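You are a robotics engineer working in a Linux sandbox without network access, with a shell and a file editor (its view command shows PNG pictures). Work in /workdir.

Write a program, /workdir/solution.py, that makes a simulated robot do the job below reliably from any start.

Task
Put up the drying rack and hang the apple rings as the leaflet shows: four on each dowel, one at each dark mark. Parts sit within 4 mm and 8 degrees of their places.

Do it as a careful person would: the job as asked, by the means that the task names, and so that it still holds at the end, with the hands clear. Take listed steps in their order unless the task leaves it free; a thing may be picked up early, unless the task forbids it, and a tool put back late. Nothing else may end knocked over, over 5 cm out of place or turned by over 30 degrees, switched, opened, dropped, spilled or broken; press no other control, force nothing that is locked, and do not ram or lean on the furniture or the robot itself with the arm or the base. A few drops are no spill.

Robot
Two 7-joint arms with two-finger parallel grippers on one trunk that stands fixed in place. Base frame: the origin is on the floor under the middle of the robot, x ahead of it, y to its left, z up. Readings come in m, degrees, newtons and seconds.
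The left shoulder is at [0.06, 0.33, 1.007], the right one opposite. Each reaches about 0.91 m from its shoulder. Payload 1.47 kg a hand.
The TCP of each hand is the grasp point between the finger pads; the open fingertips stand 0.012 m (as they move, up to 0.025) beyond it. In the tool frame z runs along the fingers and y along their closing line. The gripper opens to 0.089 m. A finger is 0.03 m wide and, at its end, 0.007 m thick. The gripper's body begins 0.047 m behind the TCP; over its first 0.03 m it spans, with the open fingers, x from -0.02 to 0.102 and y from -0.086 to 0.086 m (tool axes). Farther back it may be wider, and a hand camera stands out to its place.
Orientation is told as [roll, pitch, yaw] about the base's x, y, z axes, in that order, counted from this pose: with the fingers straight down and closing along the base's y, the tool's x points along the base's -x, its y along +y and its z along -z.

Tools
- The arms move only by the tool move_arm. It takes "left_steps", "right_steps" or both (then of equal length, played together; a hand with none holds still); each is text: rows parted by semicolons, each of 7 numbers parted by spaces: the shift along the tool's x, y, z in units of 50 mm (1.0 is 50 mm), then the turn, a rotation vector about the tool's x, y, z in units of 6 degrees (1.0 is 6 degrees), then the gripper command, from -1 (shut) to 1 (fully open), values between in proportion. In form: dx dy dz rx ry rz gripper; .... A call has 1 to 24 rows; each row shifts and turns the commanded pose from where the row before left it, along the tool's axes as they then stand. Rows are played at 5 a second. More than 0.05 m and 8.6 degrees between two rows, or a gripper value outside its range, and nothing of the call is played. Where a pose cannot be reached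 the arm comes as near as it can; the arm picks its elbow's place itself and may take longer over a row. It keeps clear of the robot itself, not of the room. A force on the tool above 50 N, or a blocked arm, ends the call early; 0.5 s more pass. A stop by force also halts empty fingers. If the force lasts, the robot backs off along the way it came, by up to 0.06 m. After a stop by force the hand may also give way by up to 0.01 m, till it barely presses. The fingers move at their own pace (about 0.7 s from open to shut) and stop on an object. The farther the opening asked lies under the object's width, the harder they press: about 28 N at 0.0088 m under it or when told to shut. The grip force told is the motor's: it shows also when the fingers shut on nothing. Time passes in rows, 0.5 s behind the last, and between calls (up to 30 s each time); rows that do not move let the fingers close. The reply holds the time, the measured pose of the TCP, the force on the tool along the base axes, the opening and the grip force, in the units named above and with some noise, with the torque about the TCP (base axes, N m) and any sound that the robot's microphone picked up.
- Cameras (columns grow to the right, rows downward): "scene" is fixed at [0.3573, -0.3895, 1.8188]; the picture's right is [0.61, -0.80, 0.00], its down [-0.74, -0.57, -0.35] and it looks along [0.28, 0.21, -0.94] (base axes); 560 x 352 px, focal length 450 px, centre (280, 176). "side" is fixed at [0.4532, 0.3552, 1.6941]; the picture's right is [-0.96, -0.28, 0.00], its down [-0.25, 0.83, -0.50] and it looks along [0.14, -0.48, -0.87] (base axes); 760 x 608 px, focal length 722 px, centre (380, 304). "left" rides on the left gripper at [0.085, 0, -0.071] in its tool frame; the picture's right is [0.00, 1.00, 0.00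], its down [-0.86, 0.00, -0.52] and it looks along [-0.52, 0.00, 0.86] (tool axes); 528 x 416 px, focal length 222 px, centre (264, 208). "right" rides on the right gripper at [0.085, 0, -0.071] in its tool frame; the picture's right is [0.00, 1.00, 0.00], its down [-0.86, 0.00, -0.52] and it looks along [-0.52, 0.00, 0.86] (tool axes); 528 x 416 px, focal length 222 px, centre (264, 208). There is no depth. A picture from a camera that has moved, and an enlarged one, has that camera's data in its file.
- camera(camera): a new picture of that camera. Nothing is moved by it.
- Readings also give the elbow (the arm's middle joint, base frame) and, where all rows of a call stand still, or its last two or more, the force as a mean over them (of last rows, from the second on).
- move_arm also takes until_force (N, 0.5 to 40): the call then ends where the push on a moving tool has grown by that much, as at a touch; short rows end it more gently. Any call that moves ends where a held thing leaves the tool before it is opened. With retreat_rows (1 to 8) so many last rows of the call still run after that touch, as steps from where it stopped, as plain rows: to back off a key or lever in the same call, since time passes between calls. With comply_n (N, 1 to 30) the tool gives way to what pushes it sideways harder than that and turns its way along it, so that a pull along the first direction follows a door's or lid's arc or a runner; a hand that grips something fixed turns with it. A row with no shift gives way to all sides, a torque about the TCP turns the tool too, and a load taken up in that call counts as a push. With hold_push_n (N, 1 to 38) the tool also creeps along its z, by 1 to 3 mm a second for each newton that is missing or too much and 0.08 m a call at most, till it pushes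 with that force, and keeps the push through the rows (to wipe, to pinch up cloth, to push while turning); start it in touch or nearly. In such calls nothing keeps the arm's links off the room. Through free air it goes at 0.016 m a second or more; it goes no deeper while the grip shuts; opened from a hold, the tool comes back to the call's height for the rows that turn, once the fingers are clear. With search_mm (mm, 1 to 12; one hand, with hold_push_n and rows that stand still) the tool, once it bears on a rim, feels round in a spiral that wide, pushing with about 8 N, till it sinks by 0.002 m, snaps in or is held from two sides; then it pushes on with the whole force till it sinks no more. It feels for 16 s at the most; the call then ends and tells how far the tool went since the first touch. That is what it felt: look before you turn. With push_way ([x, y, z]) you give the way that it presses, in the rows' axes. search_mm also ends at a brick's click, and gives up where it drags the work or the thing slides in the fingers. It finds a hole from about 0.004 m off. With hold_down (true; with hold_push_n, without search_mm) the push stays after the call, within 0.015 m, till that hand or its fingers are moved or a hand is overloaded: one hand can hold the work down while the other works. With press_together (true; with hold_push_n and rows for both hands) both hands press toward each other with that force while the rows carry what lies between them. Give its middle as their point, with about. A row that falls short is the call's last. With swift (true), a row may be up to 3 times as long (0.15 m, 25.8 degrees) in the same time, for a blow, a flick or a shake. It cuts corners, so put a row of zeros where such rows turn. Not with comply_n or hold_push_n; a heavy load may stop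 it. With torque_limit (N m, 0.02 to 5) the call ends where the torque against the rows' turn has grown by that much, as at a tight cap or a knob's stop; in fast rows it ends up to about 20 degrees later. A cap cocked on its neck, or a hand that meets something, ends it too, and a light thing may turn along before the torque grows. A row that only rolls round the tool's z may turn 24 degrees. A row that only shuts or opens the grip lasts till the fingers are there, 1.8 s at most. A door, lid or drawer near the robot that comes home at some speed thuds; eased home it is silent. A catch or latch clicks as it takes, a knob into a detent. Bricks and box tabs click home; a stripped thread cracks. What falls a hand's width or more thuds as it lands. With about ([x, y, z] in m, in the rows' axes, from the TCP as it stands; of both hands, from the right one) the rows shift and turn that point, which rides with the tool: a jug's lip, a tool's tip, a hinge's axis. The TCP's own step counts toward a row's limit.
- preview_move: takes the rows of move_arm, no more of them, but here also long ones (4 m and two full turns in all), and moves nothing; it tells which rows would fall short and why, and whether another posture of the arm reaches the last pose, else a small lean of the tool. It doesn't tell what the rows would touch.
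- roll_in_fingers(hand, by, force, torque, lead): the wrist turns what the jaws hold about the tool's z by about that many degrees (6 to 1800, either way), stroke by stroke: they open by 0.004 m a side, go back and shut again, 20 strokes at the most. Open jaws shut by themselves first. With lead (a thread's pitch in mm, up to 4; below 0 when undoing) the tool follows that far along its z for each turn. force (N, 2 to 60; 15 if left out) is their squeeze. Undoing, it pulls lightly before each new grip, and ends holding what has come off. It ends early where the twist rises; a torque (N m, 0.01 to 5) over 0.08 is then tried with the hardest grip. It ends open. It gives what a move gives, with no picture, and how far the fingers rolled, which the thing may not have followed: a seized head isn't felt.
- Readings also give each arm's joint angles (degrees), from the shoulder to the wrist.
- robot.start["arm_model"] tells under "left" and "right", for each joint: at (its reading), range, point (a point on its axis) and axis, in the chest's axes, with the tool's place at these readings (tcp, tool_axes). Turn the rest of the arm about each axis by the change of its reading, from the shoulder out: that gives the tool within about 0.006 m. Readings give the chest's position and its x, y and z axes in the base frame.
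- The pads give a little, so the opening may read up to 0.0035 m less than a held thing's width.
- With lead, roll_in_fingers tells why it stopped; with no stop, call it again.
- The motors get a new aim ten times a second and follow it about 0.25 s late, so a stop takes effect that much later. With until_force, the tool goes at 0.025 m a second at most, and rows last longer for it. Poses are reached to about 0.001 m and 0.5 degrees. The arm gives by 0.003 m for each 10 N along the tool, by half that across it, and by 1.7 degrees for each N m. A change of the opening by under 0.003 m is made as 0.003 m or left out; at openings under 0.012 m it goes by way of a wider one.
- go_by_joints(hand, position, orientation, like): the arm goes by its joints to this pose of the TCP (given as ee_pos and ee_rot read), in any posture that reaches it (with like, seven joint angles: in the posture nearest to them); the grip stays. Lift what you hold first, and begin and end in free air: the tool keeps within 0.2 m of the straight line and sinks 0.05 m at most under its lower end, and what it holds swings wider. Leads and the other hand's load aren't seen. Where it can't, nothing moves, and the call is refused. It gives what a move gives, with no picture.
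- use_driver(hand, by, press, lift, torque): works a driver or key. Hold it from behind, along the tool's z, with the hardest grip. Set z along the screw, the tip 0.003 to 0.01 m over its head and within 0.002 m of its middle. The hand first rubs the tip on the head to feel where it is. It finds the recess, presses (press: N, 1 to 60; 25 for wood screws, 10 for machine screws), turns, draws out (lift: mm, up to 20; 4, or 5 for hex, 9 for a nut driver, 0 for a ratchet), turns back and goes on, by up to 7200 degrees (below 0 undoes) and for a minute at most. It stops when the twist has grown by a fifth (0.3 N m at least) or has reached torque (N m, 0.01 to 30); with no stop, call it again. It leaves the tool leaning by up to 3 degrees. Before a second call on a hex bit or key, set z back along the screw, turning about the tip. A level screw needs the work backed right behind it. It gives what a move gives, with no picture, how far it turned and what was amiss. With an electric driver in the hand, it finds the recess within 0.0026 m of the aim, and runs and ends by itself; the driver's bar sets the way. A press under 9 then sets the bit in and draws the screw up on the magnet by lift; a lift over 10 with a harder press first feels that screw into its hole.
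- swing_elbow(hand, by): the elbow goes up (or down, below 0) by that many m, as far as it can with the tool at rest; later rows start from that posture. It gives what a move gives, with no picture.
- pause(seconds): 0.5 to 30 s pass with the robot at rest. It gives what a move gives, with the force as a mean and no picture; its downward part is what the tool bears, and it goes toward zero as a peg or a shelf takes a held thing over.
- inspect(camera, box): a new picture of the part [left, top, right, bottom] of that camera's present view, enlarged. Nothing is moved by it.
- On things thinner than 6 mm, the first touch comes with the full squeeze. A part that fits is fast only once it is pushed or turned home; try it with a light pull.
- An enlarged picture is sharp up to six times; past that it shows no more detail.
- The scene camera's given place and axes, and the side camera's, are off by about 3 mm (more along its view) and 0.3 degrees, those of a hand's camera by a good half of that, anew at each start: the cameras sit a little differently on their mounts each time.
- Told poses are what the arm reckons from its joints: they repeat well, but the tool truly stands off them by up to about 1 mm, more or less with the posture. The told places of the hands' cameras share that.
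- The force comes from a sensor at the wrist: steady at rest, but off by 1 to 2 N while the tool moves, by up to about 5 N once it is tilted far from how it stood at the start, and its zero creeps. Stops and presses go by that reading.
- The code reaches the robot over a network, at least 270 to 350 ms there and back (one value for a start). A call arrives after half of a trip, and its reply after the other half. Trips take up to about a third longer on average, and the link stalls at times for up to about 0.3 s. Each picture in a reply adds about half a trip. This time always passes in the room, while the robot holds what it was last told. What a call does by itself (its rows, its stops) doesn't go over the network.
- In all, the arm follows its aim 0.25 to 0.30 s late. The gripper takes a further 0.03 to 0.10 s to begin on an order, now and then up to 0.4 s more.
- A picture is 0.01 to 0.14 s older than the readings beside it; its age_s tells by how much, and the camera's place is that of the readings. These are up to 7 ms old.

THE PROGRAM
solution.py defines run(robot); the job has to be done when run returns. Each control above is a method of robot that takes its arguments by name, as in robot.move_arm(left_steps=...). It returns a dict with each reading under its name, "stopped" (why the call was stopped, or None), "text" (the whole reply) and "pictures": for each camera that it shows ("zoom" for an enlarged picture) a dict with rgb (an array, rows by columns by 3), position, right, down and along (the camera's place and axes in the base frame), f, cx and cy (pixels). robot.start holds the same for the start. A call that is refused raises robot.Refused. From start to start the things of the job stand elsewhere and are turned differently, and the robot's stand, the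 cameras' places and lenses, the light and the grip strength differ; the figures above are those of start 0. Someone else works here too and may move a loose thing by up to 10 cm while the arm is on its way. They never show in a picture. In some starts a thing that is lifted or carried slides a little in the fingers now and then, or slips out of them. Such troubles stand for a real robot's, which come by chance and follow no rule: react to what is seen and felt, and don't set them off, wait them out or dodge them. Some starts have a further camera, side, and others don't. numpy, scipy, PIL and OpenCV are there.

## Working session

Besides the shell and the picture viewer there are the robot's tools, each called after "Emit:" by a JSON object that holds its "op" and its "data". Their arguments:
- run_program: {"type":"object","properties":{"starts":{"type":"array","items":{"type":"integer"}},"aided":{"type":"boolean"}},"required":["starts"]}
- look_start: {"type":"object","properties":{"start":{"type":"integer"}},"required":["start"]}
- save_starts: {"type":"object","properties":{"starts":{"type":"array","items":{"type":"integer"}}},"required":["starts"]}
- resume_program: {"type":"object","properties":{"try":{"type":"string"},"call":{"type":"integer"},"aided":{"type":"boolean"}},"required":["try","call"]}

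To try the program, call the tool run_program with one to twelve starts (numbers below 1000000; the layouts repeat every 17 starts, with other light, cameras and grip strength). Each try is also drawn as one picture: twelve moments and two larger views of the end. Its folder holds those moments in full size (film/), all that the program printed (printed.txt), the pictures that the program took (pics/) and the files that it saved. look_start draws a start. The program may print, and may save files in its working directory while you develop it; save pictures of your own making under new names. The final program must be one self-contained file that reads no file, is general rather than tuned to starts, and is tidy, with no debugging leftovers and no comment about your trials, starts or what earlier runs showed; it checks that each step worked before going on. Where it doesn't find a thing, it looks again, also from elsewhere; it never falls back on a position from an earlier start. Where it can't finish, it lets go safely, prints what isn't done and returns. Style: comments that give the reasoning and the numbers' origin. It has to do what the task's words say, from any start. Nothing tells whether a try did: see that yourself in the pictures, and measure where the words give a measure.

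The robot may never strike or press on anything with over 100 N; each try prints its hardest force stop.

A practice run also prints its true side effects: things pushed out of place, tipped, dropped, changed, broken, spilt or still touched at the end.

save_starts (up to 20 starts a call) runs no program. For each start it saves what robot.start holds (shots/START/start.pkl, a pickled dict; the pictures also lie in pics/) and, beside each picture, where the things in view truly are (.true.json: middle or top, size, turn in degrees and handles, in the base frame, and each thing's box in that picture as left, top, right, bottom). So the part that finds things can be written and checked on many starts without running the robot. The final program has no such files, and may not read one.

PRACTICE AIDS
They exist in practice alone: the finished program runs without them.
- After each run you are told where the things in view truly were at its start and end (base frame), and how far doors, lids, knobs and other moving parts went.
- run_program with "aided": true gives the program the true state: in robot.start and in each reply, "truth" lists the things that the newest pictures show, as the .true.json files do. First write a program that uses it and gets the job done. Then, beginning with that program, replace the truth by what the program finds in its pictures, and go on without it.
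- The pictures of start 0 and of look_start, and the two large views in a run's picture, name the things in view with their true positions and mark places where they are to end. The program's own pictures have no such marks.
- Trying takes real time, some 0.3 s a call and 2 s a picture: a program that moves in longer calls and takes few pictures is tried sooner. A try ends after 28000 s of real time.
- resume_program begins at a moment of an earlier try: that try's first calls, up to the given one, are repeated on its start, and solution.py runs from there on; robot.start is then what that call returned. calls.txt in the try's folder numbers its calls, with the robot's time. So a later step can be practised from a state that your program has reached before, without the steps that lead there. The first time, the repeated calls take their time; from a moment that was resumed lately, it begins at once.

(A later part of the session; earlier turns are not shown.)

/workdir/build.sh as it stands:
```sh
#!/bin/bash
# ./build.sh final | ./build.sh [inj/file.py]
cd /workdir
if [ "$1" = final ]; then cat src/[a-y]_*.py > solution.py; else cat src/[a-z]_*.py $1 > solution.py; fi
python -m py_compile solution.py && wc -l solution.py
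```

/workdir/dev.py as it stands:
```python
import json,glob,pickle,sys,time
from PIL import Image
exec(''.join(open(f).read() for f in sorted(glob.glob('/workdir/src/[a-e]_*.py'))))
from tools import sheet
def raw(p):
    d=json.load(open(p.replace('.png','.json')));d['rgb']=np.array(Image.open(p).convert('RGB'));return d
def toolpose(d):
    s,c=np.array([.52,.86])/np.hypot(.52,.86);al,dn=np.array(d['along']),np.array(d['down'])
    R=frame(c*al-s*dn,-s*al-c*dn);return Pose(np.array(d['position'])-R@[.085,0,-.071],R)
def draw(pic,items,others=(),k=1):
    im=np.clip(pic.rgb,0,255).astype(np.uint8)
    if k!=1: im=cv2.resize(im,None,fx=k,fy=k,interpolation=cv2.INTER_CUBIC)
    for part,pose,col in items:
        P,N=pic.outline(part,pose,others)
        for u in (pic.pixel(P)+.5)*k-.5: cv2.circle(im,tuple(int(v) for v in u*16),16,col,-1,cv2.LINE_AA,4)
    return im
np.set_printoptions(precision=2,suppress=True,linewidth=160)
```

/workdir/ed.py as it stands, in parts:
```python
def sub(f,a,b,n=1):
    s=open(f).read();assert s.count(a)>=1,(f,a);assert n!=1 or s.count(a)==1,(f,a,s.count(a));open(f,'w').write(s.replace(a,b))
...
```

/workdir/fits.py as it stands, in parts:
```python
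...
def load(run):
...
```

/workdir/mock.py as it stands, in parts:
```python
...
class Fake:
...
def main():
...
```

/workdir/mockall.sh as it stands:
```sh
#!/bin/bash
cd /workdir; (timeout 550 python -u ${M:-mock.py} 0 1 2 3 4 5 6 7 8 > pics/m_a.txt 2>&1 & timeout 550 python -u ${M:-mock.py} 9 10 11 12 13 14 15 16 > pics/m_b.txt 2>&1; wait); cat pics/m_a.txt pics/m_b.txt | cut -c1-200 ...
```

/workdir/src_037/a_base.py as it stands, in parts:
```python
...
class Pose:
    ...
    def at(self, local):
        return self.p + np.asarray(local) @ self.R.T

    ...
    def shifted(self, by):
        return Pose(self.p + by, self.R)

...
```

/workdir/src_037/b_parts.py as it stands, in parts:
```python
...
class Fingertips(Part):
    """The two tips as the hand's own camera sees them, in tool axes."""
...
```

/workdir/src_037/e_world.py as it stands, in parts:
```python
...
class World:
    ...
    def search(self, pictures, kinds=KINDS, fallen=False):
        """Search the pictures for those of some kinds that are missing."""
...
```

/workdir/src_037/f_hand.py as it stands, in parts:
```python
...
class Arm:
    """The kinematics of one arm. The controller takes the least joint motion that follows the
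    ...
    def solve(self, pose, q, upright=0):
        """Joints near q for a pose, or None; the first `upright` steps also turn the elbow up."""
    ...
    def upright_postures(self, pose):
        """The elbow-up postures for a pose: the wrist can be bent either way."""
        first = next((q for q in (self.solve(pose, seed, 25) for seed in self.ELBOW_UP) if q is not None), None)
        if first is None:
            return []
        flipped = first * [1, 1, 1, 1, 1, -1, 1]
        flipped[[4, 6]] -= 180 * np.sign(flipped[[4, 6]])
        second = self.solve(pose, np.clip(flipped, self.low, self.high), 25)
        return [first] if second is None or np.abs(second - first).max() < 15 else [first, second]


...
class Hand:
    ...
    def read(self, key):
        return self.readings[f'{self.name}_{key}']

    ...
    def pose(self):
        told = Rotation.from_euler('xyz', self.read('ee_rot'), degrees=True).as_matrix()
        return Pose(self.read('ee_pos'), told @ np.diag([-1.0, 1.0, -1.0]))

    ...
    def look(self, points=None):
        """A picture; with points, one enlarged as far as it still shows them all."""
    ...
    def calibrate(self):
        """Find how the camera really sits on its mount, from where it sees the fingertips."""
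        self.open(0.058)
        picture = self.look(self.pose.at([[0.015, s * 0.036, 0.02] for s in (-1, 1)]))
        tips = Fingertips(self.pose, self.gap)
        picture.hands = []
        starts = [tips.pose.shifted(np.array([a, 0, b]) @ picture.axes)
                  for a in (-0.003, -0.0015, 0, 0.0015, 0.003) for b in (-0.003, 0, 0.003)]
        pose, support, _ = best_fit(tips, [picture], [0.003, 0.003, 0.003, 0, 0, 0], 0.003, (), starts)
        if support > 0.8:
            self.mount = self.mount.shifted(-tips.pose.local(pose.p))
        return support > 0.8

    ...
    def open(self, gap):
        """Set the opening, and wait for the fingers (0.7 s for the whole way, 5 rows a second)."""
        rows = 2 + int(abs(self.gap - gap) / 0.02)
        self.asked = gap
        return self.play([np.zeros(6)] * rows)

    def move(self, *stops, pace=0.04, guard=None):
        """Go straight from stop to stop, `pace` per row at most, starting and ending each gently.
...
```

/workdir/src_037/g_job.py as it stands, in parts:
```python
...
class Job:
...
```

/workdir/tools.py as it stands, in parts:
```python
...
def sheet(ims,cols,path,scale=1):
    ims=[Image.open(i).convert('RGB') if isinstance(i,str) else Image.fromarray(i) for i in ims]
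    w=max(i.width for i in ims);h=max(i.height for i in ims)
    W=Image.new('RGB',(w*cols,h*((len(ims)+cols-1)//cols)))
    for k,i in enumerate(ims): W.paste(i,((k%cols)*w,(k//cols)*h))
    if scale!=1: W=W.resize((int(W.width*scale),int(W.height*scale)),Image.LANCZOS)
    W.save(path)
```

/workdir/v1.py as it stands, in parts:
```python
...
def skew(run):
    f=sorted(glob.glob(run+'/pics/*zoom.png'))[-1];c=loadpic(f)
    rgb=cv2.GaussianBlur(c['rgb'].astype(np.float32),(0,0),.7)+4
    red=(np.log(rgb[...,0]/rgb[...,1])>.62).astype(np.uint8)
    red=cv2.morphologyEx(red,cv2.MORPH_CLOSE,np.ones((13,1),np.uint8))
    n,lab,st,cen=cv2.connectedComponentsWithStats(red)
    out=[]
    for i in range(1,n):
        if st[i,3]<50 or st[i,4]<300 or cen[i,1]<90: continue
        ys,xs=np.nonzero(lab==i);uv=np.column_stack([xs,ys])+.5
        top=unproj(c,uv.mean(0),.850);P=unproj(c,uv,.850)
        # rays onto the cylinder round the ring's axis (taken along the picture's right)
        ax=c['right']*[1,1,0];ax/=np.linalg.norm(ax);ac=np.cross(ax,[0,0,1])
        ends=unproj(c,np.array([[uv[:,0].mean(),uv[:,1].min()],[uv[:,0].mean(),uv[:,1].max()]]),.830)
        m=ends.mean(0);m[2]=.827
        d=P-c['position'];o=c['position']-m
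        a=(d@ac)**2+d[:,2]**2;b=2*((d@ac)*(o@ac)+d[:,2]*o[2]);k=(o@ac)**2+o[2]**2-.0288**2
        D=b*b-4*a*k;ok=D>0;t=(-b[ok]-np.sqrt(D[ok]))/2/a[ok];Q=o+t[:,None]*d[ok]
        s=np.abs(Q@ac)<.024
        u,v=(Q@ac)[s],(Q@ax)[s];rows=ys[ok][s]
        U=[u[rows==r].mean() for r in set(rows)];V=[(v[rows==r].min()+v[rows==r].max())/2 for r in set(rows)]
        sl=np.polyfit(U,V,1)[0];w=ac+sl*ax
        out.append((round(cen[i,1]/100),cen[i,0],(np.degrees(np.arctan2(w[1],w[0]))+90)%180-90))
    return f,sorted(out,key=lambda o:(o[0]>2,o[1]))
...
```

View /workdir/pics/a.png

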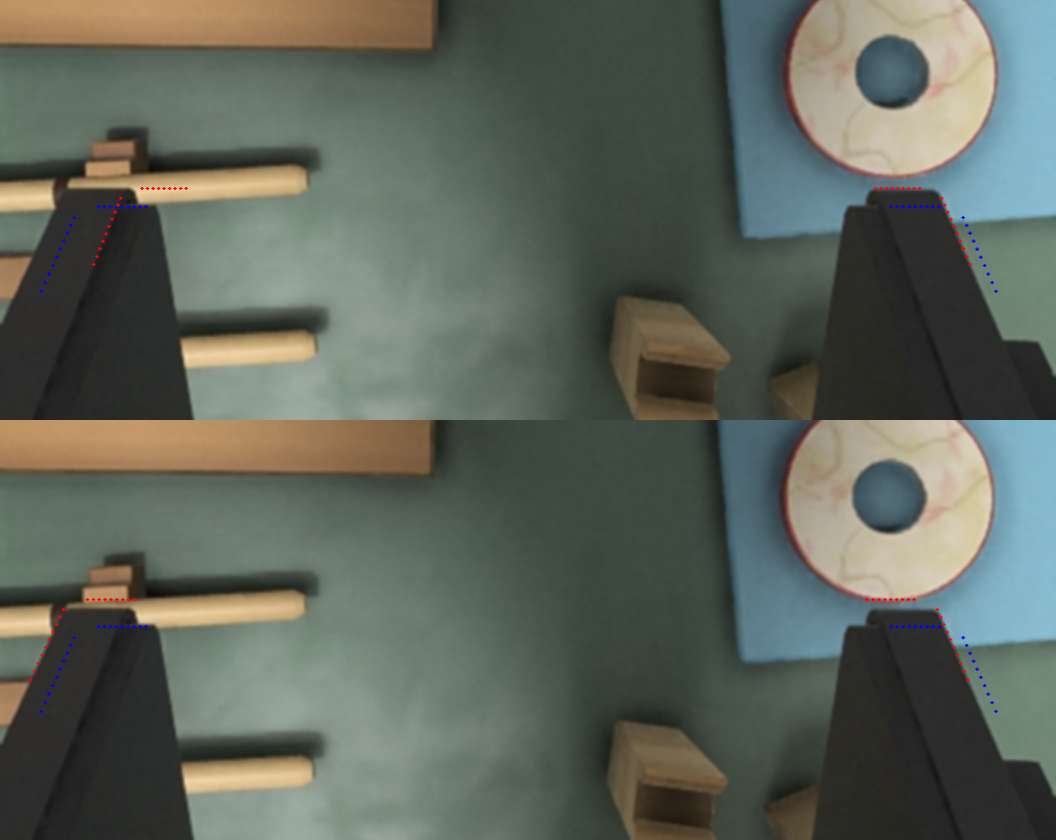

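```bash
cd /workdir && awk '$2>=186 && $2<=224' runs/042_start51/calls.txt | tr '\n' ';'; echo; cat > v4.py <<'E'
import glob,re,numpy as np
n=0;bad=[]
for f in sorted(glob.glob('runs/0[34]*/log.txt')):
    for l in open(f):
        m=re.search(r'grasp \w+ \S+ \S+ J \[(.*?)\]',l)
        if m:
            q=np.array(m[1].split(),float);n+=1
            if abs(q[2])>35: bad.append((f.split('/')[1],l.split()[0],q.astype(int).tolist()))
print(n,len(bad))
for b in bad: print(*b)
E
python v4.py; cat mock.py | head -150
```

```text
94 187.7 s move_arm;95 189.5 s move_arm;96 191.4 s move_arm;97 191.7 s inspect;98 193.2 s move_arm;99 194.4 s move_arm;100 197.6 s go_by_joints;101 198.7 s move_arm;102 199.0 s inspect;103 200.5 s move_arm;104 201.8 s move_arm;105 203.7 s move_arm;106 204.7 s move_arm;107 205.8 s move_arm;108 206.8 s move_arm;109 208.5 s move_arm;110 209.8 s move_arm;111 211.4 s go_by_joints;112 213.6 s go_by_joints;113 215.3 s go_by_joints;114 215.7 s inspect;115 217.5 s move_arm;116 218.6 s move_arm;117 219.6 s move_arm;118 220.7 s move_arm;119 221.7 s move_arm;120 223.3 s move_arm;
677 13
030_start77 264 [-57, 19, 42, 133, -116, -4, 88]
030_start80 1130 [-28, 81, 43, 60, -6, 0, -47]
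031_start94 345 [-57, 18, 41, 134, -109, -4, 82]
032_start101 706 [-29, 75, 38, 73, -15, -9, -33]
032_start102 178 [-88, -83, 95, 143, 124, 53, -56]
036_start107 320 [-15, 58, 37, 102, -6, -14, -45]
036_start110 373 [-33, 68, 55, 106, 22, -38, -68]
036_start111 160 [-58, 18, 43, 133, -116, -3, 89]
036_start113 281 [-32, 68, 49, 106, -22, -15, -43]
036_start113 424 [-14, 73, 36, 70, 24, -15, -60]
036_start113 645 [-35, 62, 39, 107, -30, -22, -25]
042_start51 208 [-125, -21, 122, 150, -20, -25, 36]
042_start58 155 [-47, 11, 43, 150, 37, -17, -34]
import sys,pickle,json,glob,time,traceback,os
exec(''.join(open(f).read() for f in sorted(glob.glob('/workdir/src/[a-z]_*.py')) if 'inject' not in f))
NOISE=float(os.environ.get('NOISE',0));rng=np.random.default_rng(int(os.environ.get('SEED',0)))
class Fake:
    class Refused(Exception): pass
    def __init__(s,k):
        s.start=pickle.load(open('shots/%d/start.pkl'%k,'rb'));s.st={k:v for k,v in s.start.items() if k not in('pictures','arm_model')}
        s.arm={n:Arm(s.start,n) for n in('left','right')};s.q={n:np.array(s.start[n+'_joint angles']) for n in s.arm};s.rng={n:[] for n in s.arm};s.calls=0
        s.pose={n:s.arm[n].forward(s.q[n])[0] for n in s.arm};s.width={};s.k=k
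    def reply(s,stopped=None):
        s.calls+=1;s.st['time']+=.9
        for n in s.arm:
            P=s.pose[n];s.st[n+'_ee_pos']=P.p.tolist();s.st[n+'_ee_rot']=Rotation.from_matrix(P.R@np.diag([-1.,1,-1])).as_euler('xyz',degrees=True).tolist()
            s.st[n+'_joint angles']=s.q[n].tolist();s.st[n+'_elbow']=s.arm[n].forward(s.q[n])[1][3].tolist();s.rng[n].append(s.q[n])
        return dict(s.st,text='',stopped=stopped)
    def move_arm(s,left_steps=None,right_steps=None,**k):
        for n,t in(('left',left_steps),('right',right_steps)):
            if t:
                rows=[[float(v) for v in r.split()] for r in t.split(';')];assert len(rows)<=24
                for r in rows:
                    assert norm(np.array(r[:3]))<=1 and norm(np.array(r[3:6]))*6<=8.6,r
                    s.pose[n]=s.pose[n]*Pose(np.array(r[:3])*.05,turn_by(np.array(r[3:6])*6));q=s.arm[n].solve(s.pose[n],s.q[n]);s.st['time']+=.2
                    if q is None: _say('MOCK: out of reach',n,s.pose[n].p,s.q[n].round())
                    else: s.q[n]=q
                    h=_T['job'].hand_on(1 if n=='left' else -1)
                    if k.get('until_force') and type(h.held) in (Post,Ring):
                        P=s.pose[n]*h.load[h.held];z=P.p[2]-np.abs(P.R[2])@h.held.half
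                        if z<(.7555 if norm(s.pose[n].p-h.world.middle)<.17 else .751): return s.reply('the force on the tool changed by as much as was asked')
                s.st[n+'_finger_gap']=max((r[6]+1)*.0444,s.width.get(n,0));s.st[n+'_grasp_force']=5
        return s.reply()
    def swing_elbow(s,hand,by):
        A=s.arm[hand];q=s.q[hand]
        for i in range(200):
            t,p,a=A.forward(q);J=np.vstack([np.cross(a,t.p-p).T,a.T]);n=np.linalg.svd(J)[2][-1]
            c=[A.solve(s.pose[hand],q+d*n) for d in(2,-2)];c=[x for x in c if x is not None]
            b=max(c,key=lambda x:A.forward(x)[1][3][2])
            if A.forward(b)[1][3][2]<=p[3][2]+1e-5:break
            q=b
        s.q[hand]=q;_say('swung',q.round());return s.reply()
    def go_by_joints(s,hand,position,orientation,like):
        s.q[hand]=np.array(like);s.pose[hand]=s.arm[hand].forward(s.q[hand])[0];s.st['time']+=3;return s.reply()
Hand.look=lambda s,p=None:None
Hand.calibrate=lambda s:True
World.in_sight=lambda *a:True
Job.sight_tip=lambda *a:True
def jiggle(part,play):
    d=rng.normal(size=6)*np.array(play)*.3*NOISE;part.pose=part.pose*Pose(d[:3],turn_by(d[3:]));return True
World.measure=lambda s,part,pics,play,*a,**k:jiggle(part,np.minimum(play,[.002]*3+[4]*3)*(.2 if type(part) in(Base,Dowel) else 1))
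World.seek=lambda s,part,pics,g,play,*a,**k:jiggle(part,np.minimum(play,[.002]*3+[4]*3))
def stock(s,pictures,kinds=None,fallen=False):
    if s.things: return
    w=pickle.load(open('pics/world%d.pkl'%_T['job'].robot.k,'rb'))
    s.things=[globals()[n](Pose(p,R)) for n,p,R in w['things']];s.rest=[Block(Pose(p,R),h) for p,R,h in w['rest']];s.tall,s.table=w['tall'],w['table'];s.middle=s.base.pose.p
    if os.environ.get('FALL'):
        g=np.random.default_rng(_T['job'].robot.k+100*int(os.environ['FALL']))
        for side in SIDES:
            p=sorted(s.all(Post),key=lambda p:-side*p.pose.p[1])[g.integers(2)];p0=p.pose.p
            for _ in range(200):
                a=g.uniform(-180,180);R=turn(Z,a)@turn(Y,90)@turn(Z,90*g.integers(2));p.pose=Pose(np.r_[p0[:2]+g.normal(size=2)*.015+.05*R[:2,2],.759],R);P=p.block().skin(.005)
                if P[:,0].min()>.495 and min(b.distance(P).min() for b in s.others(p)+s.rest+[m.block() for m in s.all(Mat)])>.003: break
            else: p.pose=Pose(p0)
            _say('FELL',side,_mm(p.pose.p),round(a))
        _T['job'].work_on_row=lambda *a:setattr(_T['job'],'checked',True)
    if os.environ.get('RIM'):
        g=np.random.default_rng(_T['job'].robot.k+100*int(os.environ['RIM']))
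        for side in SIDES:
            p=sorted(s.all(Ring),key=lambda p:-side*p.pose.p[1])[3]
            p0=p.pose
            for _ in range(200):
                p.pose=Pose(s.base.pose.at([g.normal()*.03,side*.21+g.normal()*.02,0])*[1,1,0]+.785*Z,turn(Z,g.normal()*25)@turn(X,90));P=p.block().skin(.005)
                if min(b.distance(P).min() for b in s.others(p))>.005: break
            else: p.pose=p0
            _say('RIM',side,_mm(p.pose.p))
World.search=stock;World.drop_moved=World.search_rack=lambda *a:None
_g0,_r0=Hand.grasp,Hand.release
def g(s,part,width=None):
    s.robot.width[s.name]=(width or part.width)-(.002 if type(part) is Ring else 0);return _g0(s,part,width)
def r(s,gap):
    s.robot.width[s.name]=0;return _r0(s,gap)
Hand.grasp,Hand.release=g,r
_lw=Hand.go_low
def lw(s,goal,then,pace):
    z=max(s.pose.p[2],goal.p[2]);n=len(s.robot.rng[s.name]);w=_lw(s,goal,then,pace)
    if type(s.held) is Post and w:
        F=np.array([(s.arm.forward(q)[0]*s.load[s.held]).p for q in s.robot.rng[s.name][n:]]);hi=F[F[:,2]>.793+.02]
        if len(hi) and s.pose.p[0]>.66: _say('   HIGHX %d'%(1e3*hi[:,0].min()))
    if s.load: _say('   low_way',type(s.held).__name__,None if not w else 'rise %d'%max(0,1e3*(max(s.arm.forward(q)[0].p[2] for q in s.robot.rng[s.name][n:])-z)))
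    return w
Hand.go_low=lw
_ch=Hand.choose
def ch(s,options,gap,load=None):
    t=time.time();o=_ch(s,options,gap,load);who=sys._getframe(1).f_code.co_name
    if who=='onward': return o
    if who=='threading' and sys._getframe(2).f_code.co_name=='onward': return o
    if o:
        a,b=s.room(o[1],gap,o.part,load);_say('   choose cost %.1f room %.1f height %.1f cpu %.1f'%(o[0],a.min()*1e3,b.min()*1e3,time.time()-t),who)
    else: _say('   choose NONE',who,'cpu %.1f'%(time.time()-t))
    return o
Hand.choose=ch
def main():
    import io,contextlib
    for k in map(int,sys.argv[1:]):
        robot=Fake(k);buf=io.StringIO();t=time.time();msg='ok';_T['once']=set()
        with contextlib.redirect_stdout(buf):
            try: _run(robot)
            except Exception: msg=traceback.format_exc()[-900:]
        L=buf.getvalue();open('pics/mock%d.txt'%k,'w').write(L)
        print(k,'cpu %.0f sim %.0f calls %d'%(time.time()-t,robot.st['time'],robot.calls),'swingfail',L.count('swing failed'),'rise',sorted(int(l.split()[-1]) for l in L.split('\n') if 'rise' in l and not l.endswith(' 0')),'noway',sum('low_way' in l and 'None' in l for l in L.split('\n')),'MOCK',L.count('MOCK'),'elb',[int(max(abs(robot.arm[n].forward(q)[1][3][1]) for q in robot.rng[n][4:])*1000) for n in robot.arm],'fetch',L.count('> fetch'),'highx',*[l.split()[-1] for l in L.split('\n') if 'HIGHX' in l],msg,*[l[6:] for l in L.split('\n') if 'TROUBLE' in l or ('not done' in l and not os.environ.get('FALL'))][:3])
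if __name__=='__main__': main()
```

```bash
cd /workdir && awk '$1>=150 && $1<=200' runs/032_start102/log.txt | grep -v "stock\|thing" | sed 's/ axis.*//' | cut -c1-170; echo; grep -h "grasp" runs/0[23]*_start{51,68,85,102,34}/log.txt 2>/dev/null | awk '$1<260 && $1>130 && $4<0.02 && $4>0.015' | head -12; echo; awk '$1>=130 && $1<=165' runs/042_start58/log.txt | grep -v "stock\|thing" | sed 's/ axis.*//' | cut -c1-170; python mock.py 0; grep grasp pics/mock0.txt | head -4
```

```text
  156   guarded False went [0.8 -0.4 -17.7] left [-0.4 0.5 -8.9] dF [-0.1 -0.3 0.7] T [-4.0 9.0 -2.0] J [22.0 39.0 -18.0 96.0 19.0 20.0 -6.0]
  159   m12 insert m Post ok 0.80 64 moved [0.1 -0.5 0.6] 0.6
  159 > set_post -1 -1
  168   m13 look_closely s Post ok 0.92 47 moved [-0.2 0.3 3.0] 179.3
  175   guarded True went [-0.8 -0.5 -21.7] left [0.9 0.5 0.1] dF [-0.4 -0.1 -0.1] T [-2.0 5.0 -1.0]
  178   grasp True 0.0181 27.9 J [-88.0 -83.0 95.0 143.0 124.0 53.0 -56.0]
  180 > insert right -1 -1
  184   m14 insert m Post ok 0.80 27 moved [-0.8 0.0 1.0] 1.2
  184   m15 find_base_again m Base ok 0.91 40 moved [-1.0 0.5 0.0] 0.5
  193   guarded False went [-0.4 0.1 -3.9] left [0.6 -0.3 -23.3] dF [0.0 -0.2 -0.1] T [-1.0 7.0 -1.0] J [-99.0 -85.0 93.0 120.0 120.0 53.0 -51.0]

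  160   grasp True 0.018 27.7 J [-6.0 8.0 0.0 139.0 57.0 15.0 -81.0]
  201   grasp True 0.018 27.7 J [-0.0 15.0 9.0 149.0 28.0 -28.0 -14.0]
  161   grasp True 0.0179 27.8 J [2.0 15.0 6.0 149.0 28.0 -28.0 -14.0]
  179   grasp True 0.0181 28.1 J [19.0 16.0 -9.0 147.0 -27.0 -27.0 14.0]
  242   grasp True 0.0181 27.7 J [32.0 81.0 33.0 38.0 27.0 40.0 -86.0]
  138   grasp True 0.0181 28.1 J [-6.0 8.0 1.0 139.0 56.0 14.0 -79.0]
  178   grasp True 0.0181 27.9 J [-88.0 -83.0 95.0 143.0 124.0 53.0 -56.0]
  146   grasp True 0.018 28.0 J [-9.4 7.9 4.4 138.8 56.9 13.8 -80.3]

  137   guarded False went [0.4 0.2 -19.2] left [-0.3 -0.4 -8.1] dF [-0.4 -0.3 1.0] T [6.0 19.0 6.0] J [-7.0 40.0 16.0 93.0 -31.0 23.0 27.0]
  140   m12 insert m Post ok 0.76 66 moved [-0.2 -0.7 0.4] 0.5
  140 > set_post -1 -1
  147   m13 look_closely s Post ok 0.71 67 moved [-0.6 0.1 1.0] 1.2
  153   guarded True went [0.6 0.5 -22.0] left [-0.5 0.0 -0.0] dF [-0.4 0.1 -0.5] T [5.0 15.0 2.0]
  155   grasp True 0.018 27.9 J [-47.0 11.0 43.0 150.0 37.0 -17.0 -34.0]
  156 > insert right -1 -1
  163   m14 insert m Post ok 0.84 45 moved [0.2 -0.2 -0.5] 1.1
  163   m15 find_base_again m Base ok 0.82 45 moved [0.2 0.6 0.0] 0.1
0 cpu 32 sim 600 calls 278 swingfail 0 rise [] noway 1 MOCK 0 elb [388, 446] fetch 0 highx 737 735 ok
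   43   grasp True 0.018 5 J [32.0 17.0 -6.0 127.0 -70.0 18.0 98.0]
   70   grasp True 0.018 5 J [-25.0 23.0 57.0 135.0 76.0 -20.0 -81.0]
  104   grasp True 0.018 5 J [-6.0 8.0 2.0 139.0 57.0 13.0 -78.0]
  130   grasp True 0.018 5 J [2.0 15.0 7.0 149.0 29.0 -28.0 -14.0]
```

```bash
cd /workdir && awk '$2>=158 && $2<=186' runs/032_start102/calls.txt | tr '\n' ';'; echo; awk '$2>=139 && $2<=164' runs/042_start58/calls.txt | tr '\n' ';'; echo; cat > v5.py <<'E'
import os,sys
exec(open('mock.py').read().replace("if __name__=='__main__': main()",""))
_m=Fake.move_arm;_j=Fake.go_by_joints
def m(s,**k):
    r=_m(s,**k);n='left' if 'left_steps' in k else 'right';print('   MOVE',n,len(k[n+'_steps'].split(';')),s.pose[n].p.round(3),s.q[n].round());return r
def j(s,**k):
    r=_j(s,**k);n=k['hand'];print('   JOINTS',n,s.pose[n].p.round(3),s.q[n].round());return r
Fake.move_arm=m;Fake.go_by_joints=j
Job.work_on_row=lambda s,*a:setattr(s,'checked',True)
main()
E
python v5.py 0; grep -A22 "set_post -1 -1" pics/mock0.txt | cut -c1-150; grep -A22 "set_post -1 1" pics/mock0.txt | cut -c1-150
```

```text
92 159.4 s move_arm;93 159.8 s inspect;94 161.4 s move_arm;95 162.8 s move_arm;96 166.8 s go_by_joints;97 167.9 s move_arm;98 168.3 s inspect;99 169.9 s move_arm;100 171.2 s move_arm;101 172.3 s move_arm;102 173.4 s move_arm;103 175.3 s move_arm;104 176.4 s move_arm;105 178.2 s move_arm;106 179.5 s move_arm;107 183.8 s move_arm;108 184.3 s inspect;
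83 140.4 s move_arm;84 140.7 s inspect;85 142.1 s move_arm;86 143.4 s move_arm;87 145.6 s go_by_joints;88 146.7 s move_arm;89 147.0 s inspect;90 148.7 s move_arm;91 151.1 s move_arm;92 152.9 s move_arm;93 154.6 s move_arm;94 155.9 s move_arm;95 157.9 s go_by_joints;96 159.3 s go_by_joints;97 160.6 s go_by_joints;98 161.9 s go_by_joints;99 163.2 s go_by_joints;100 163.5 s inspect;
0 cpu 5 sim 148 calls 69 swingfail 0 rise [] noway 1 MOCK 0 elb [388, 344] fetch 0 highx 737 735 ok ne: the far dowel is not in its forks; the near dowel is not in its forks
  118 > set_post -1 -1
   MOVE right 2 [ 0.758 -0.255  0.898] [ 25.  34. -22.  95.  16.  26.  -2.]
  119    choose cost 10.9 room 30.0 height 55.5 cpu 0.0 approach
   MOVE right 1 [ 0.758 -0.255  0.904] [ 25.  34. -22.  95.  16.  27.  -2.]
   JOINTS right [ 0.567 -0.337  0.903] [ 17.   4.  -2. 141.  73. -17. -54.]
   MOVE right 1 [ 0.567 -0.337  0.894] [ 14.   5.  -1. 144.  60. -18. -41.]
  125    choose cost 10.9 room 30.0 height 55.5 cpu 0.0 approach
   MOVE right 1 [ 0.567 -0.337  0.894] [ 14.   5.  -1. 144.  60. -18. -41.]
   MOVE right 2 [ 0.567 -0.337  0.856] [  5.  11.   5. 149.  35. -24. -19.]
   MOVE right 1 [ 0.567 -0.337  0.834] [  2.  15.   7. 149.  29. -28. -14.]
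  128   guarded True went [0.0 -0.0 -22.0] left [-0.0 0.0 0.0] dF [0.0 0.0 0.0] T [0.0 0.0 0.0]
   MOVE right 3 [ 0.567 -0.337  0.834] [  2.  15.   7. 149.  29. -28. -14.]
  130   grasp True 0.018 5 J [2.0 15.0 7.0 149.0 29.0 -28.0 -14.0]
   MOVE right 2 [ 0.567 -0.337  0.846] [  4.  13.   6. 149.  32. -26. -16.]
  131 > insert right -1 -1
   MOVE right 16 [ 0.654 -0.254  0.864] [ 24.  22.  -9. 129.  38. -14. -22.]
  135    low_way Post rise 0
   MOVE right 5 [ 0.679 -0.254  0.858] [ 23.  26.  -9. 124.  37. -12. -22.]
   MOVE right 10 [ 0.679 -0.254  0.839] [ 19.  28.  -4. 124.  35. -15. -21.]
  140   guarded False went [0.0 -0.0 -18.9] left [-0.0 -0.0 -8.1] dF [0.0 0.0 0.0] T [0.0 0.0 0.0] J [19.0 28.0 -4.0 124.0 35.0 -15.0 -21.0]
   MOVE right 2 [ 0.679 -0.254  0.839] [ 19.  28.  -4. 124.  35. -15. -21.]
   MOVE right 5 [ 0.679 -0.254  0.899] [ 37.  22. -25. 124.  39.  -5. -22.]
  143 > finish
   57 > set_post -1 1
   MOVE left 2 [ 0.758 -0.045  0.898] [ 26.  52.  10.  63. -39.  40.  54.]
   58    choose cost 16.3 room 30.0 height 55.7 cpu 0.0 approach
   MOVE left 4 [ 0.712 -0.02   0.904] [ 24.  39.   9.  83. -43.  33.  60.]
   JOINTS left [0.551 0.166 0.904] [ 22.   1.   0. 144.  26.   1. -26.]
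   MOVE left 1 [0.551 0.166 0.895] [ 22.   2.   1. 143.  32.  -1. -32.]
   65    choose cost 16.3 room 30.0 height 55.7 cpu 0.0 approach
   MOVE left 1 [0.551 0.166 0.895] [ 22.   2.   1. 143.  32.  -1. -32.]
   MOVE left 2 [0.551 0.166 0.857] [  6.  10.  22. 138.  66.  -7. -64.]
   MOVE left 1 [0.551 0.166 0.835] [-25.  23.  57. 135.  76. -20. -81.]
   69   guarded True went [-0.0 0.0 -22.0] left [-0.0 -0.0 -0.0] dF [0.0 0.0 0.0] T [0.0 0.0 0.0]
   MOVE left 3 [0.551 0.166 0.835] [-25.  23.  57. 135.  76. -20. -81.]
   70   grasp True 0.018 5 J [-25.0 23.0 57.0 135.0 76.0 -20.0 -81.0]
   MOVE left 2 [0.551 0.166 0.847] [-20.  19.  52. 132.  89. -17. -92.]
   71 > insert left -1 1
   71    low_way Post None
   MOVE left 6 [0.551 0.166 0.96 ] [ -46.   26.   83.  113.  127.  -37. -138.]
   JOINTS left [ 0.657 -0.044  0.96 ] [ 39.  29.  -4.  91. -31.  35.  57.]
   MOVE left 5 [ 0.657 -0.044  0.865] [ 41.  37.  -8.  94. -37.  25.  66.]
   MOVE left 5 [ 0.682 -0.044  0.859] [ 39.  41.  -7.  88. -35.  26.  63.]
   MOVE left 10 [ 0.682 -0.044  0.84 ] [ 40.  43.  -8.  88. -36.  24.  64.]
   83   guarded False went [0.0 -0.0 -18.9] left [-0.0 0.0 -8.1] dF [0.0 0.0 0.0] T [0.0 0.0 0.0] J [40.0 43.0 -8.0 88.0 -36.0 24.0 64.0]
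   MOVE left 2 [ 0.682 -0.044  0.84 ] [ 40.  43.  -8.  88. -36.  24.  64.]
```

```bash
cd /workdir && python - <<'E'
import pickle,glob,re,numpy as np
s=pickle.load(open('shots/0/start.pkl','rb'));print(s['arm_model']['right']['range'])
R=[]
for f in sorted(glob.glob('runs/0[234]*/log.txt')):
    for l in open(f):
        m=re.search(r'grasp \w+ \S+ \S+ J \[(.*?)\]',l)
        if m:
            q=np.array(m[1].split(),float)
            if q[3]>=143: R.append((int(f.split('/')[1].split('start')[1])%17,f.split('/')[1],q.astype(int).tolist()))
for r in sorted(R,key=lambda r:-r[2][3])[:32]: print(*r)
E
```

```text
[[-175.0, 175.0], [-116.0, 118.0], [-175.0, 175.0], [-3.0, 181.0], [-175.0, 175.0], [-95.0, 178.0], [-175.0, 175.0]]
6 028_start57 [-1, 5, -2, 157, -5, -17, 3]
6 029_start74 [2, 5, -5, 157, -6, -17, 5]
6 031_start91 [7, 5, -8, 157, -2, -17, 2]
6 036_start108 [1, 5, -5, 157, -9, -17, 6]
6 036_start108 [-14, 11, -3, 157, -16, -31, 6]
6 028_start57 [22, 15, -43, 156, -31, -33, 23]
13 030_start81 [-4, 13, 14, 154, 26, -30, -13]
13 032_start98 [6, 12, 2, 154, 22, -30, -8]
9 021_start43 [3, 12, -4, 153, -22, -28, 9]
9 022_start43 [2, 12, -3, 153, -21, -29, 8]
7 028_start58 [-16, 8, 6, 153, 8, -16, -6]
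7 029_start75 [-14, 8, 2, 153, 2, -16, -2]
7 031_start92 [-5, 8, -7, 153, 0, -15, 1]
7 036_start109 [-18, 8, 7, 153, 7, -15, -6]
9 036_start111 [7, 13, -9, 153, -25, -29, 12]
7 021_start41 [-11, 7, 0, 152, 4, -14, -3]
8 029_start76 [3, 14, 13, 151, 5, -27, -6]
16 030_start84 [28, 14, 0, 151, 17, -28, -7]
4 031_start89 [14, 14, -9, 151, -26, -29, 12]
0 042_start51 [-125, -21, 122, 150, -20, -25, 36]
7 042_start58 [-47, 11, 43, 150, 37, -17, -34]
0 025_start51 [0, 15, 9, 149, 28, -28, -14]
0 029_start68 [2, 15, 6, 149, 28, -28, -14]
14 030_start82 [-13, 15, -4, 149, -52, -31, 20]
0 042_start1020 [1, 15, 7, 149, 27, -27, -14]
1 025_start52 [11, 16, 8, 148, 35, -29, -16]
12 028_start63 [-54, 29, 65, 148, 38, -31, -51]
0 029_start68 [22, 16, -12, 148, -25, -27, 15]
6 029_start74 [-4, 5, -2, 148, 35, -2, -33]
1 031_start86 [8, 16, 12, 148, 38, -29, -19]
8 031_start93 [4, 11, 13, 148, 12, -14, -12]
1 032_start103 [8, 5, 4, 148, 46, 0, -47]
```

```bash
cd /workdir && cat > v6.py <<'E'
import os,sys
exec(open('mock.py').read().replace("if __name__=='__main__': main()",""))
s=pickle.load(open('shots/0/start.pkl','rb'));A=Arm(s,'right')
from dev import toolpose,raw
for f in ('runs/042_start51/pics','runs/032_start102/pics'):
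    for g in sorted(glob.glob(f+'/*zoom.png'))[2:12]:
        P=toolpose(raw(g))
        if abs(P.p[0]-.567)<.01 and abs(P.p[1]+.337)<.01:
            for dz in (0.01,0,-.03,-.06): print(g[-22:],P.p.round(3),dz,[q.round().tolist() for q in A.upright_postures(P.shifted(dz*Z))])
E
python v6.py
```

```text
rt51/pics/126_zoom.png [ 0.57 -0.34  0.89] 0.01 [[-92.0, -9.0, 88.0, 150.0, -23.0, -12.0, 32.0], [-87.0, -86.0, 82.0, 143.0, 112.0, 62.0, -50.0]]
rt51/pics/126_zoom.png [ 0.57 -0.34  0.89] 0 [[16.0, 4.0, -3.0, 146.0, 52.0, -17.0, -35.0], [-11.0, 4.0, 2.0, 134.0, -111.0, -1.0, 110.0]]
rt51/pics/126_zoom.png [ 0.57 -0.34  0.89] -0.03 [[12.0, 9.0, -3.0, 149.0, 29.0, -22.0, -15.0], [-14.0, 8.0, 8.0, 131.0, -130.0, 2.0, 130.0]]
rt51/pics/126_zoom.png [ 0.57 -0.34  0.89] -0.06 [[9.0, 15.0, -2.0, 150.0, 20.0, -27.0, -7.0], [-16.0, 13.0, 11.0, 130.0, -141.0, 6.0, 142.0]]
t102/pics/121_zoom.png [ 0.56 -0.34  0.89] 0.01 [[15.0, 3.0, -2.0, 146.0, 57.0, -16.0, -41.0], [-11.0, 2.0, 1.0, 135.0, -108.0, -2.0, 106.0]]
t102/pics/121_zoom.png [ 0.56 -0.34  0.89] 0 [[13.0, 4.0, -2.0, 148.0, 44.0, -17.0, -29.0], [-12.0, 3.0, 3.0, 134.0, -117.0, -1.0, 116.0]]
t102/pics/121_zoom.png [ 0.56 -0.34  0.89] -0.03 [[10.0, 9.0, -2.0, 151.0, 26.0, -23.0, -12.0], [-15.0, 8.0, 9.0, 131.0, -135.0, 2.0, 135.0]]
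t102/pics/121_zoom.png [ 0.56 -0.34  0.89] -0.06 [[8.0, 15.0, -2.0, 151.0, 18.0, -28.0, -6.0], [-17.0, 12.0, 12.0, 131.0, -145.0, 6.0, 145.0]]
```

```bash
cd /workdir; cat > v7.py <<'E'
import os,sys
exec(open('mock.py').read().replace("if __name__=='__main__': main()",""))
H=[];U=[];_u=Arm.upright_postures;_j=Fake.go_by_joints
def u(s,p):
    r=_u(s,p);H.extend(abs(q[2]) for q in r);return r
def j(s,**k):
    U.append(abs(k['like'][2]));return _j(s,**k)
Arm.upright_postures=u;Fake.go_by_joints=j
main()
b=[0,10,20,30,40,50,60,80,180];print(np.histogram(H,b)[0],np.histogram(U,b)[0])
E
(NOISE=1 python v7.py 0 1 2 3 4 5 6 7 | tail -1 & FALL=1 python v7.py 0 1 2 3 4 5 6 7 8 9 | tail -1;  RIM=1 python v7.py 9 10 11 | tail -1; wait)
```

```text
[863 126 172   0   0   0   0 112] [551   0   0   0   0   0   0  28]
[1229  306  149   12    2    1    5   13] [128  20  13   9   3   0   0   0]
[3951 1017  755   48   14   23   25   17] [393  54  33  17   6   2   0   0]
```

```bash
cd /workdir && python - <<'E'
from ed import *
sub(H,'''        first = next((q for q in (self.solve(pose, seed, 25) for seed in self.ELBOW_UP) if q is not None), None)
        if first is None:
            return []
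        flipped = first * [1, 1, 1, 1, 1, -1, 1]
        flipped[[4, 6]] -= 180 * np.sign(flipped[[4, 6]])
        second = self.solve(pose, np.clip(flipped, self.low, self.high), 25)
        return [first] if second is None or np.abs(second - first).max() < 15 else [first, second]
''','''        def settled(seeds):
            found = (self.solve(pose, seed, 25) for seed in seeds)
            # Near a singular posture the search may stray, and end with the elbow to one side.
            return next((q for q in found if q is not None and abs(q[2]) < 45), None)
        first = settled(self.ELBOW_UP)
        if first is None:
            return []
        flipped = first * [1, 1, 1, 1, 1, -1, 1]
        flipped[[4, 6]] -= 180 * np.sign(flipped[[4, 6]])
        second = settled([np.clip(flipped, self.low, self.high)])
        return [first] if second is None or np.abs(second - first).max() < 15 else [first, second]
''')
sub(H,'''        """Find how the camera really sits on its mount, from where it sees the fingertips."""
        self.open(0.058)
        picture = self.look(self.pose.at([[0.015, s * 0.036, 0.02] for s in (-1, 1)]))
        tips = Fingertips(self.pose, self.gap)
        picture.hands = []
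''','''        """Find how the camera really sits on its mount, from where it sees the fingertips. They
        stay put in the picture as the hand moves, which tells their edges from those behind them."""
        self.open(0.058)
        here, slopes = self.pose, []
        for by in (0.025, -0.015, 0):
            self.move(here.shifted([by, by, 0]))
            picture = self.look(self.pose.at([[0.015, s * 0.036, 0.02] for s in (-1, 1)]))
            slopes.append(picture.slopes)
        picture.slopes, picture.hands = np.median(slopes, 0), []
        tips = Fingertips(self.pose, self.gap)
''')
E
cat ed.py; ./build.sh; python v7.py 9 | tail -3; RIM=1 python v7.py 9 10 | cut -c1-220
```

```text
def sub(f,a,b,n=1):
    s=open(f).read();assert s.count(a)>=1,(f,a);assert n!=1 or s.count(a)==1,(f,a,s.count(a));open(f,'w').write(s.replace(a,b))
def between(f,a,b,new):
    s=open(f).read();assert s.count(a)==1,(f,a,s.count(a));i=s.index(a);j=s.index(b,i);open(f,'w').write(s[:i]+new+s[j:])
A,B,C,D,W,H,J,DEV=['src/%s.py'%n for n in 'a_base b_parts c_fit d_find e_world f_hand g_job z_dev'.split()]
2358 solution.py
9 cpu 21 sim 618 calls 280 swingfail 0 rise [] noway 0 MOCK 0 elb [454, 391] fetch 0 highx 724 731 ok
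[429  56  33   1   1   0   0   0] [41  3  5  3  1  0  0  0]
9 cpu 25 sim 640 calls 284 swingfail 0 rise [] noway 0 MOCK 0 elb [454, 391] fetch 0 highx 724 731 ok
10 cpu 29 sim 642 calls 286 swingfail 0 rise [] noway 0 MOCK 0 elb [383, 445] fetch 0 highx 745 670 724 ok
[811 197  58   8   1   0   0   0] [87 13  9  6  3  0  0  0]
```

```bash
cd /workdir && NOISE=1 ./mockall.sh | grep -v " ok$"; echo ---; RIM=1 ./mockall.sh | grep -v " ok$"
```

```text
---
8 cpu 33 sim 803 calls 333 swingfail 1 rise [] noway 0 MOCK 0 elb [452, 438] fetch 1 highx 721 735 ok TROUBLE no ring can be taken @ step work_on_row take_ring give_up ne: the near dowel lacks rings
```

```bash
cd /workdir && FALL=1 ./mockall.sh | grep -v " ok$"; echo; awk '$1>=368 && $1<=404' runs/042_start58/log.txt | grep -v "stock" | sed 's/ axis.*//' | cut -c1-170
```

```text
  368   grasp True 0.0556 6.8 J [12.0 48.0 -1.0 117.0 -5.0 -43.0 2.0]
  372 > thread left 1 0.063
  380 ! left stopped in row 7 (left hand): the held thing left the tool; the commanded pose is now the measured one
  382 TROUBLE a hand lost what it held @ travel go_low move check
  382 > recover
  383   forget ('Ring', '[746.2 9.7 862.2]') recover
  388   guarded True went [-0.1 0.1 50.0] left [0.1 -0.1 0.0] dF [0.1 0.0 -0.3] T [1.0 -3.0 1.0]
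  389 > survey list
  399   m36 drop_moved m Base ok 0.80 703 moved [0.0 -0.8 0.0] 0.0
  399     thing Ring new [811.3 15.5 758.8] z [0.1 -0.1 1.0]
  401 > take_ring left 0.063
  403 > fetch left Ring[781.2 -527.2 758.8] Ring[761.2 -390.1 760.5] Ring[625.1 -496.7 760.5] Ring[643.9 -369.5 760.5] Ring[811.3 15.5 758.8]
```

View /workdir/runs/042_start58/film.png

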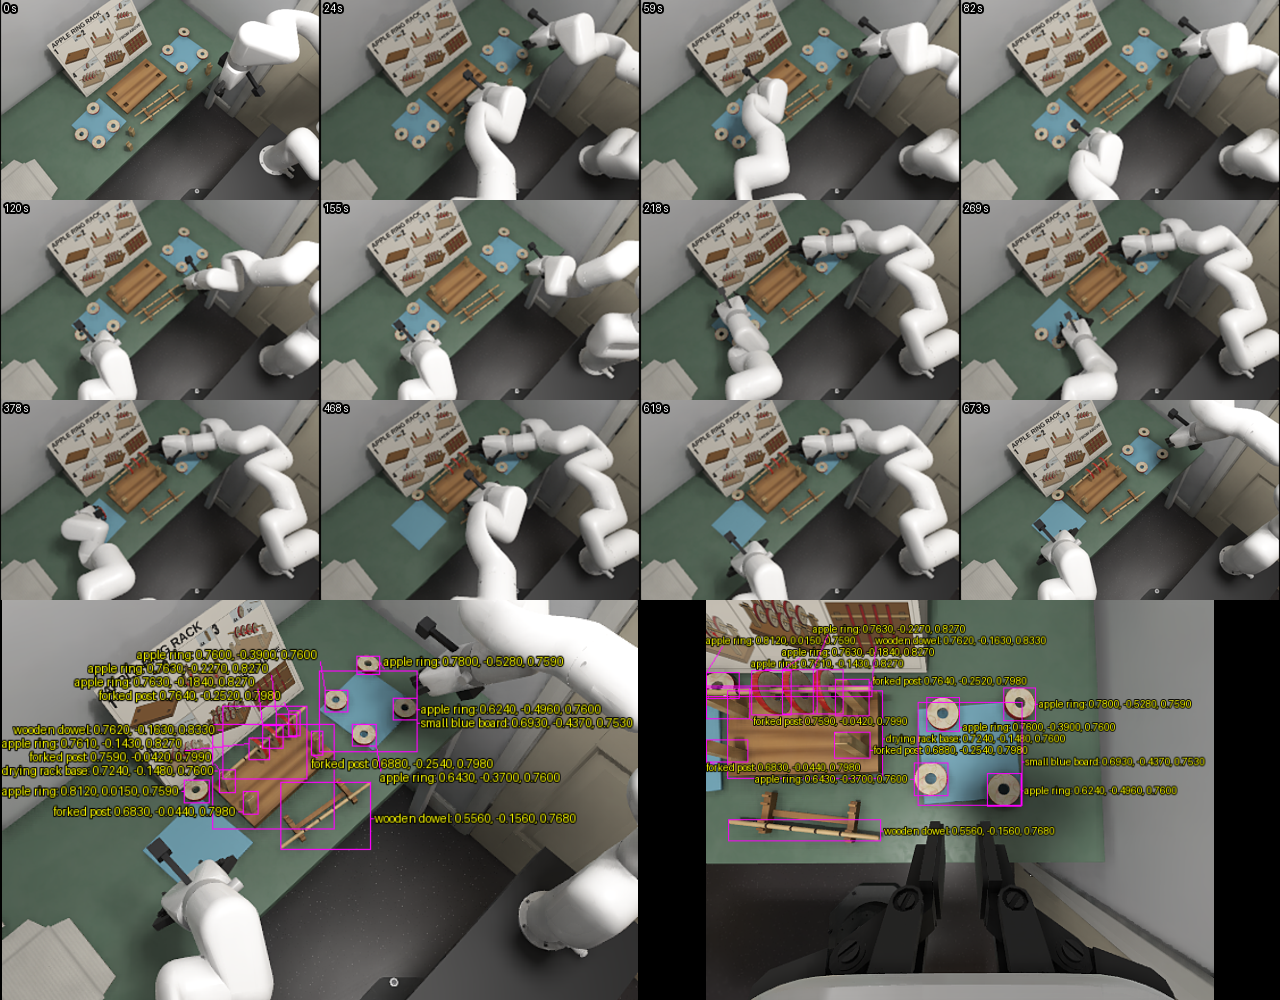

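```bash
cd /workdir; for s in 109 112 114; do echo == $s; grep "thing Ring new\|TROUBLE" runs/036_start$s/log.txt | tail -5 | cut -c1-130; done; python - <<'E'
from tools import *
ims=[np.array(Image.open('runs/036_start%d/film.png'%s).convert('RGB'))[600:,:640] for s in (109,112,114)]
sheet(ims,2,'pics/a.png')
E
```

```text
== 109
  688 TROUBLE no ring can be taken @ step work_on_row take_ring give_up
  712     thing Ring new [982.2 75.4 799.4] z [-0.0 -1.0 -0.1]
  743 TROUBLE no ring can be taken @ step work_on_row take_ring give_up
  766     thing Ring new [981.4 77.3 796.8] z [-0.0 -1.0 -0.1]
  795 TROUBLE no ring can be taken @ step work_on_row take_ring give_up
== 112
  688 TROUBLE no ring can be taken @ step work_on_row take_ring give_up
  792 TROUBLE no ring can be taken @ step work_on_row take_ring give_up
  894 TROUBLE no ring can be taken @ step work_on_row take_ring give_up
  990 TROUBLE no ring can be taken @ step work_on_row take_ring give_up
 1090 TROUBLE no ring can be taken @ step work_on_row take_ring give_up
== 114
  576 TROUBLE no ring can be taken @ step work_on_row take_ring give_up
  592     thing Ring new [807.0 -7.9 754.5] z [0.0 -0.0 1.0]
  618 TROUBLE no ring can be taken @ step work_on_row take_ring give_up
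  635     thing Ring new [806.9 -7.7 754.5] z [0.0 0.0 1.0]
  660 TROUBLE no ring can be taken @ step work_on_row take_ring give_up
```

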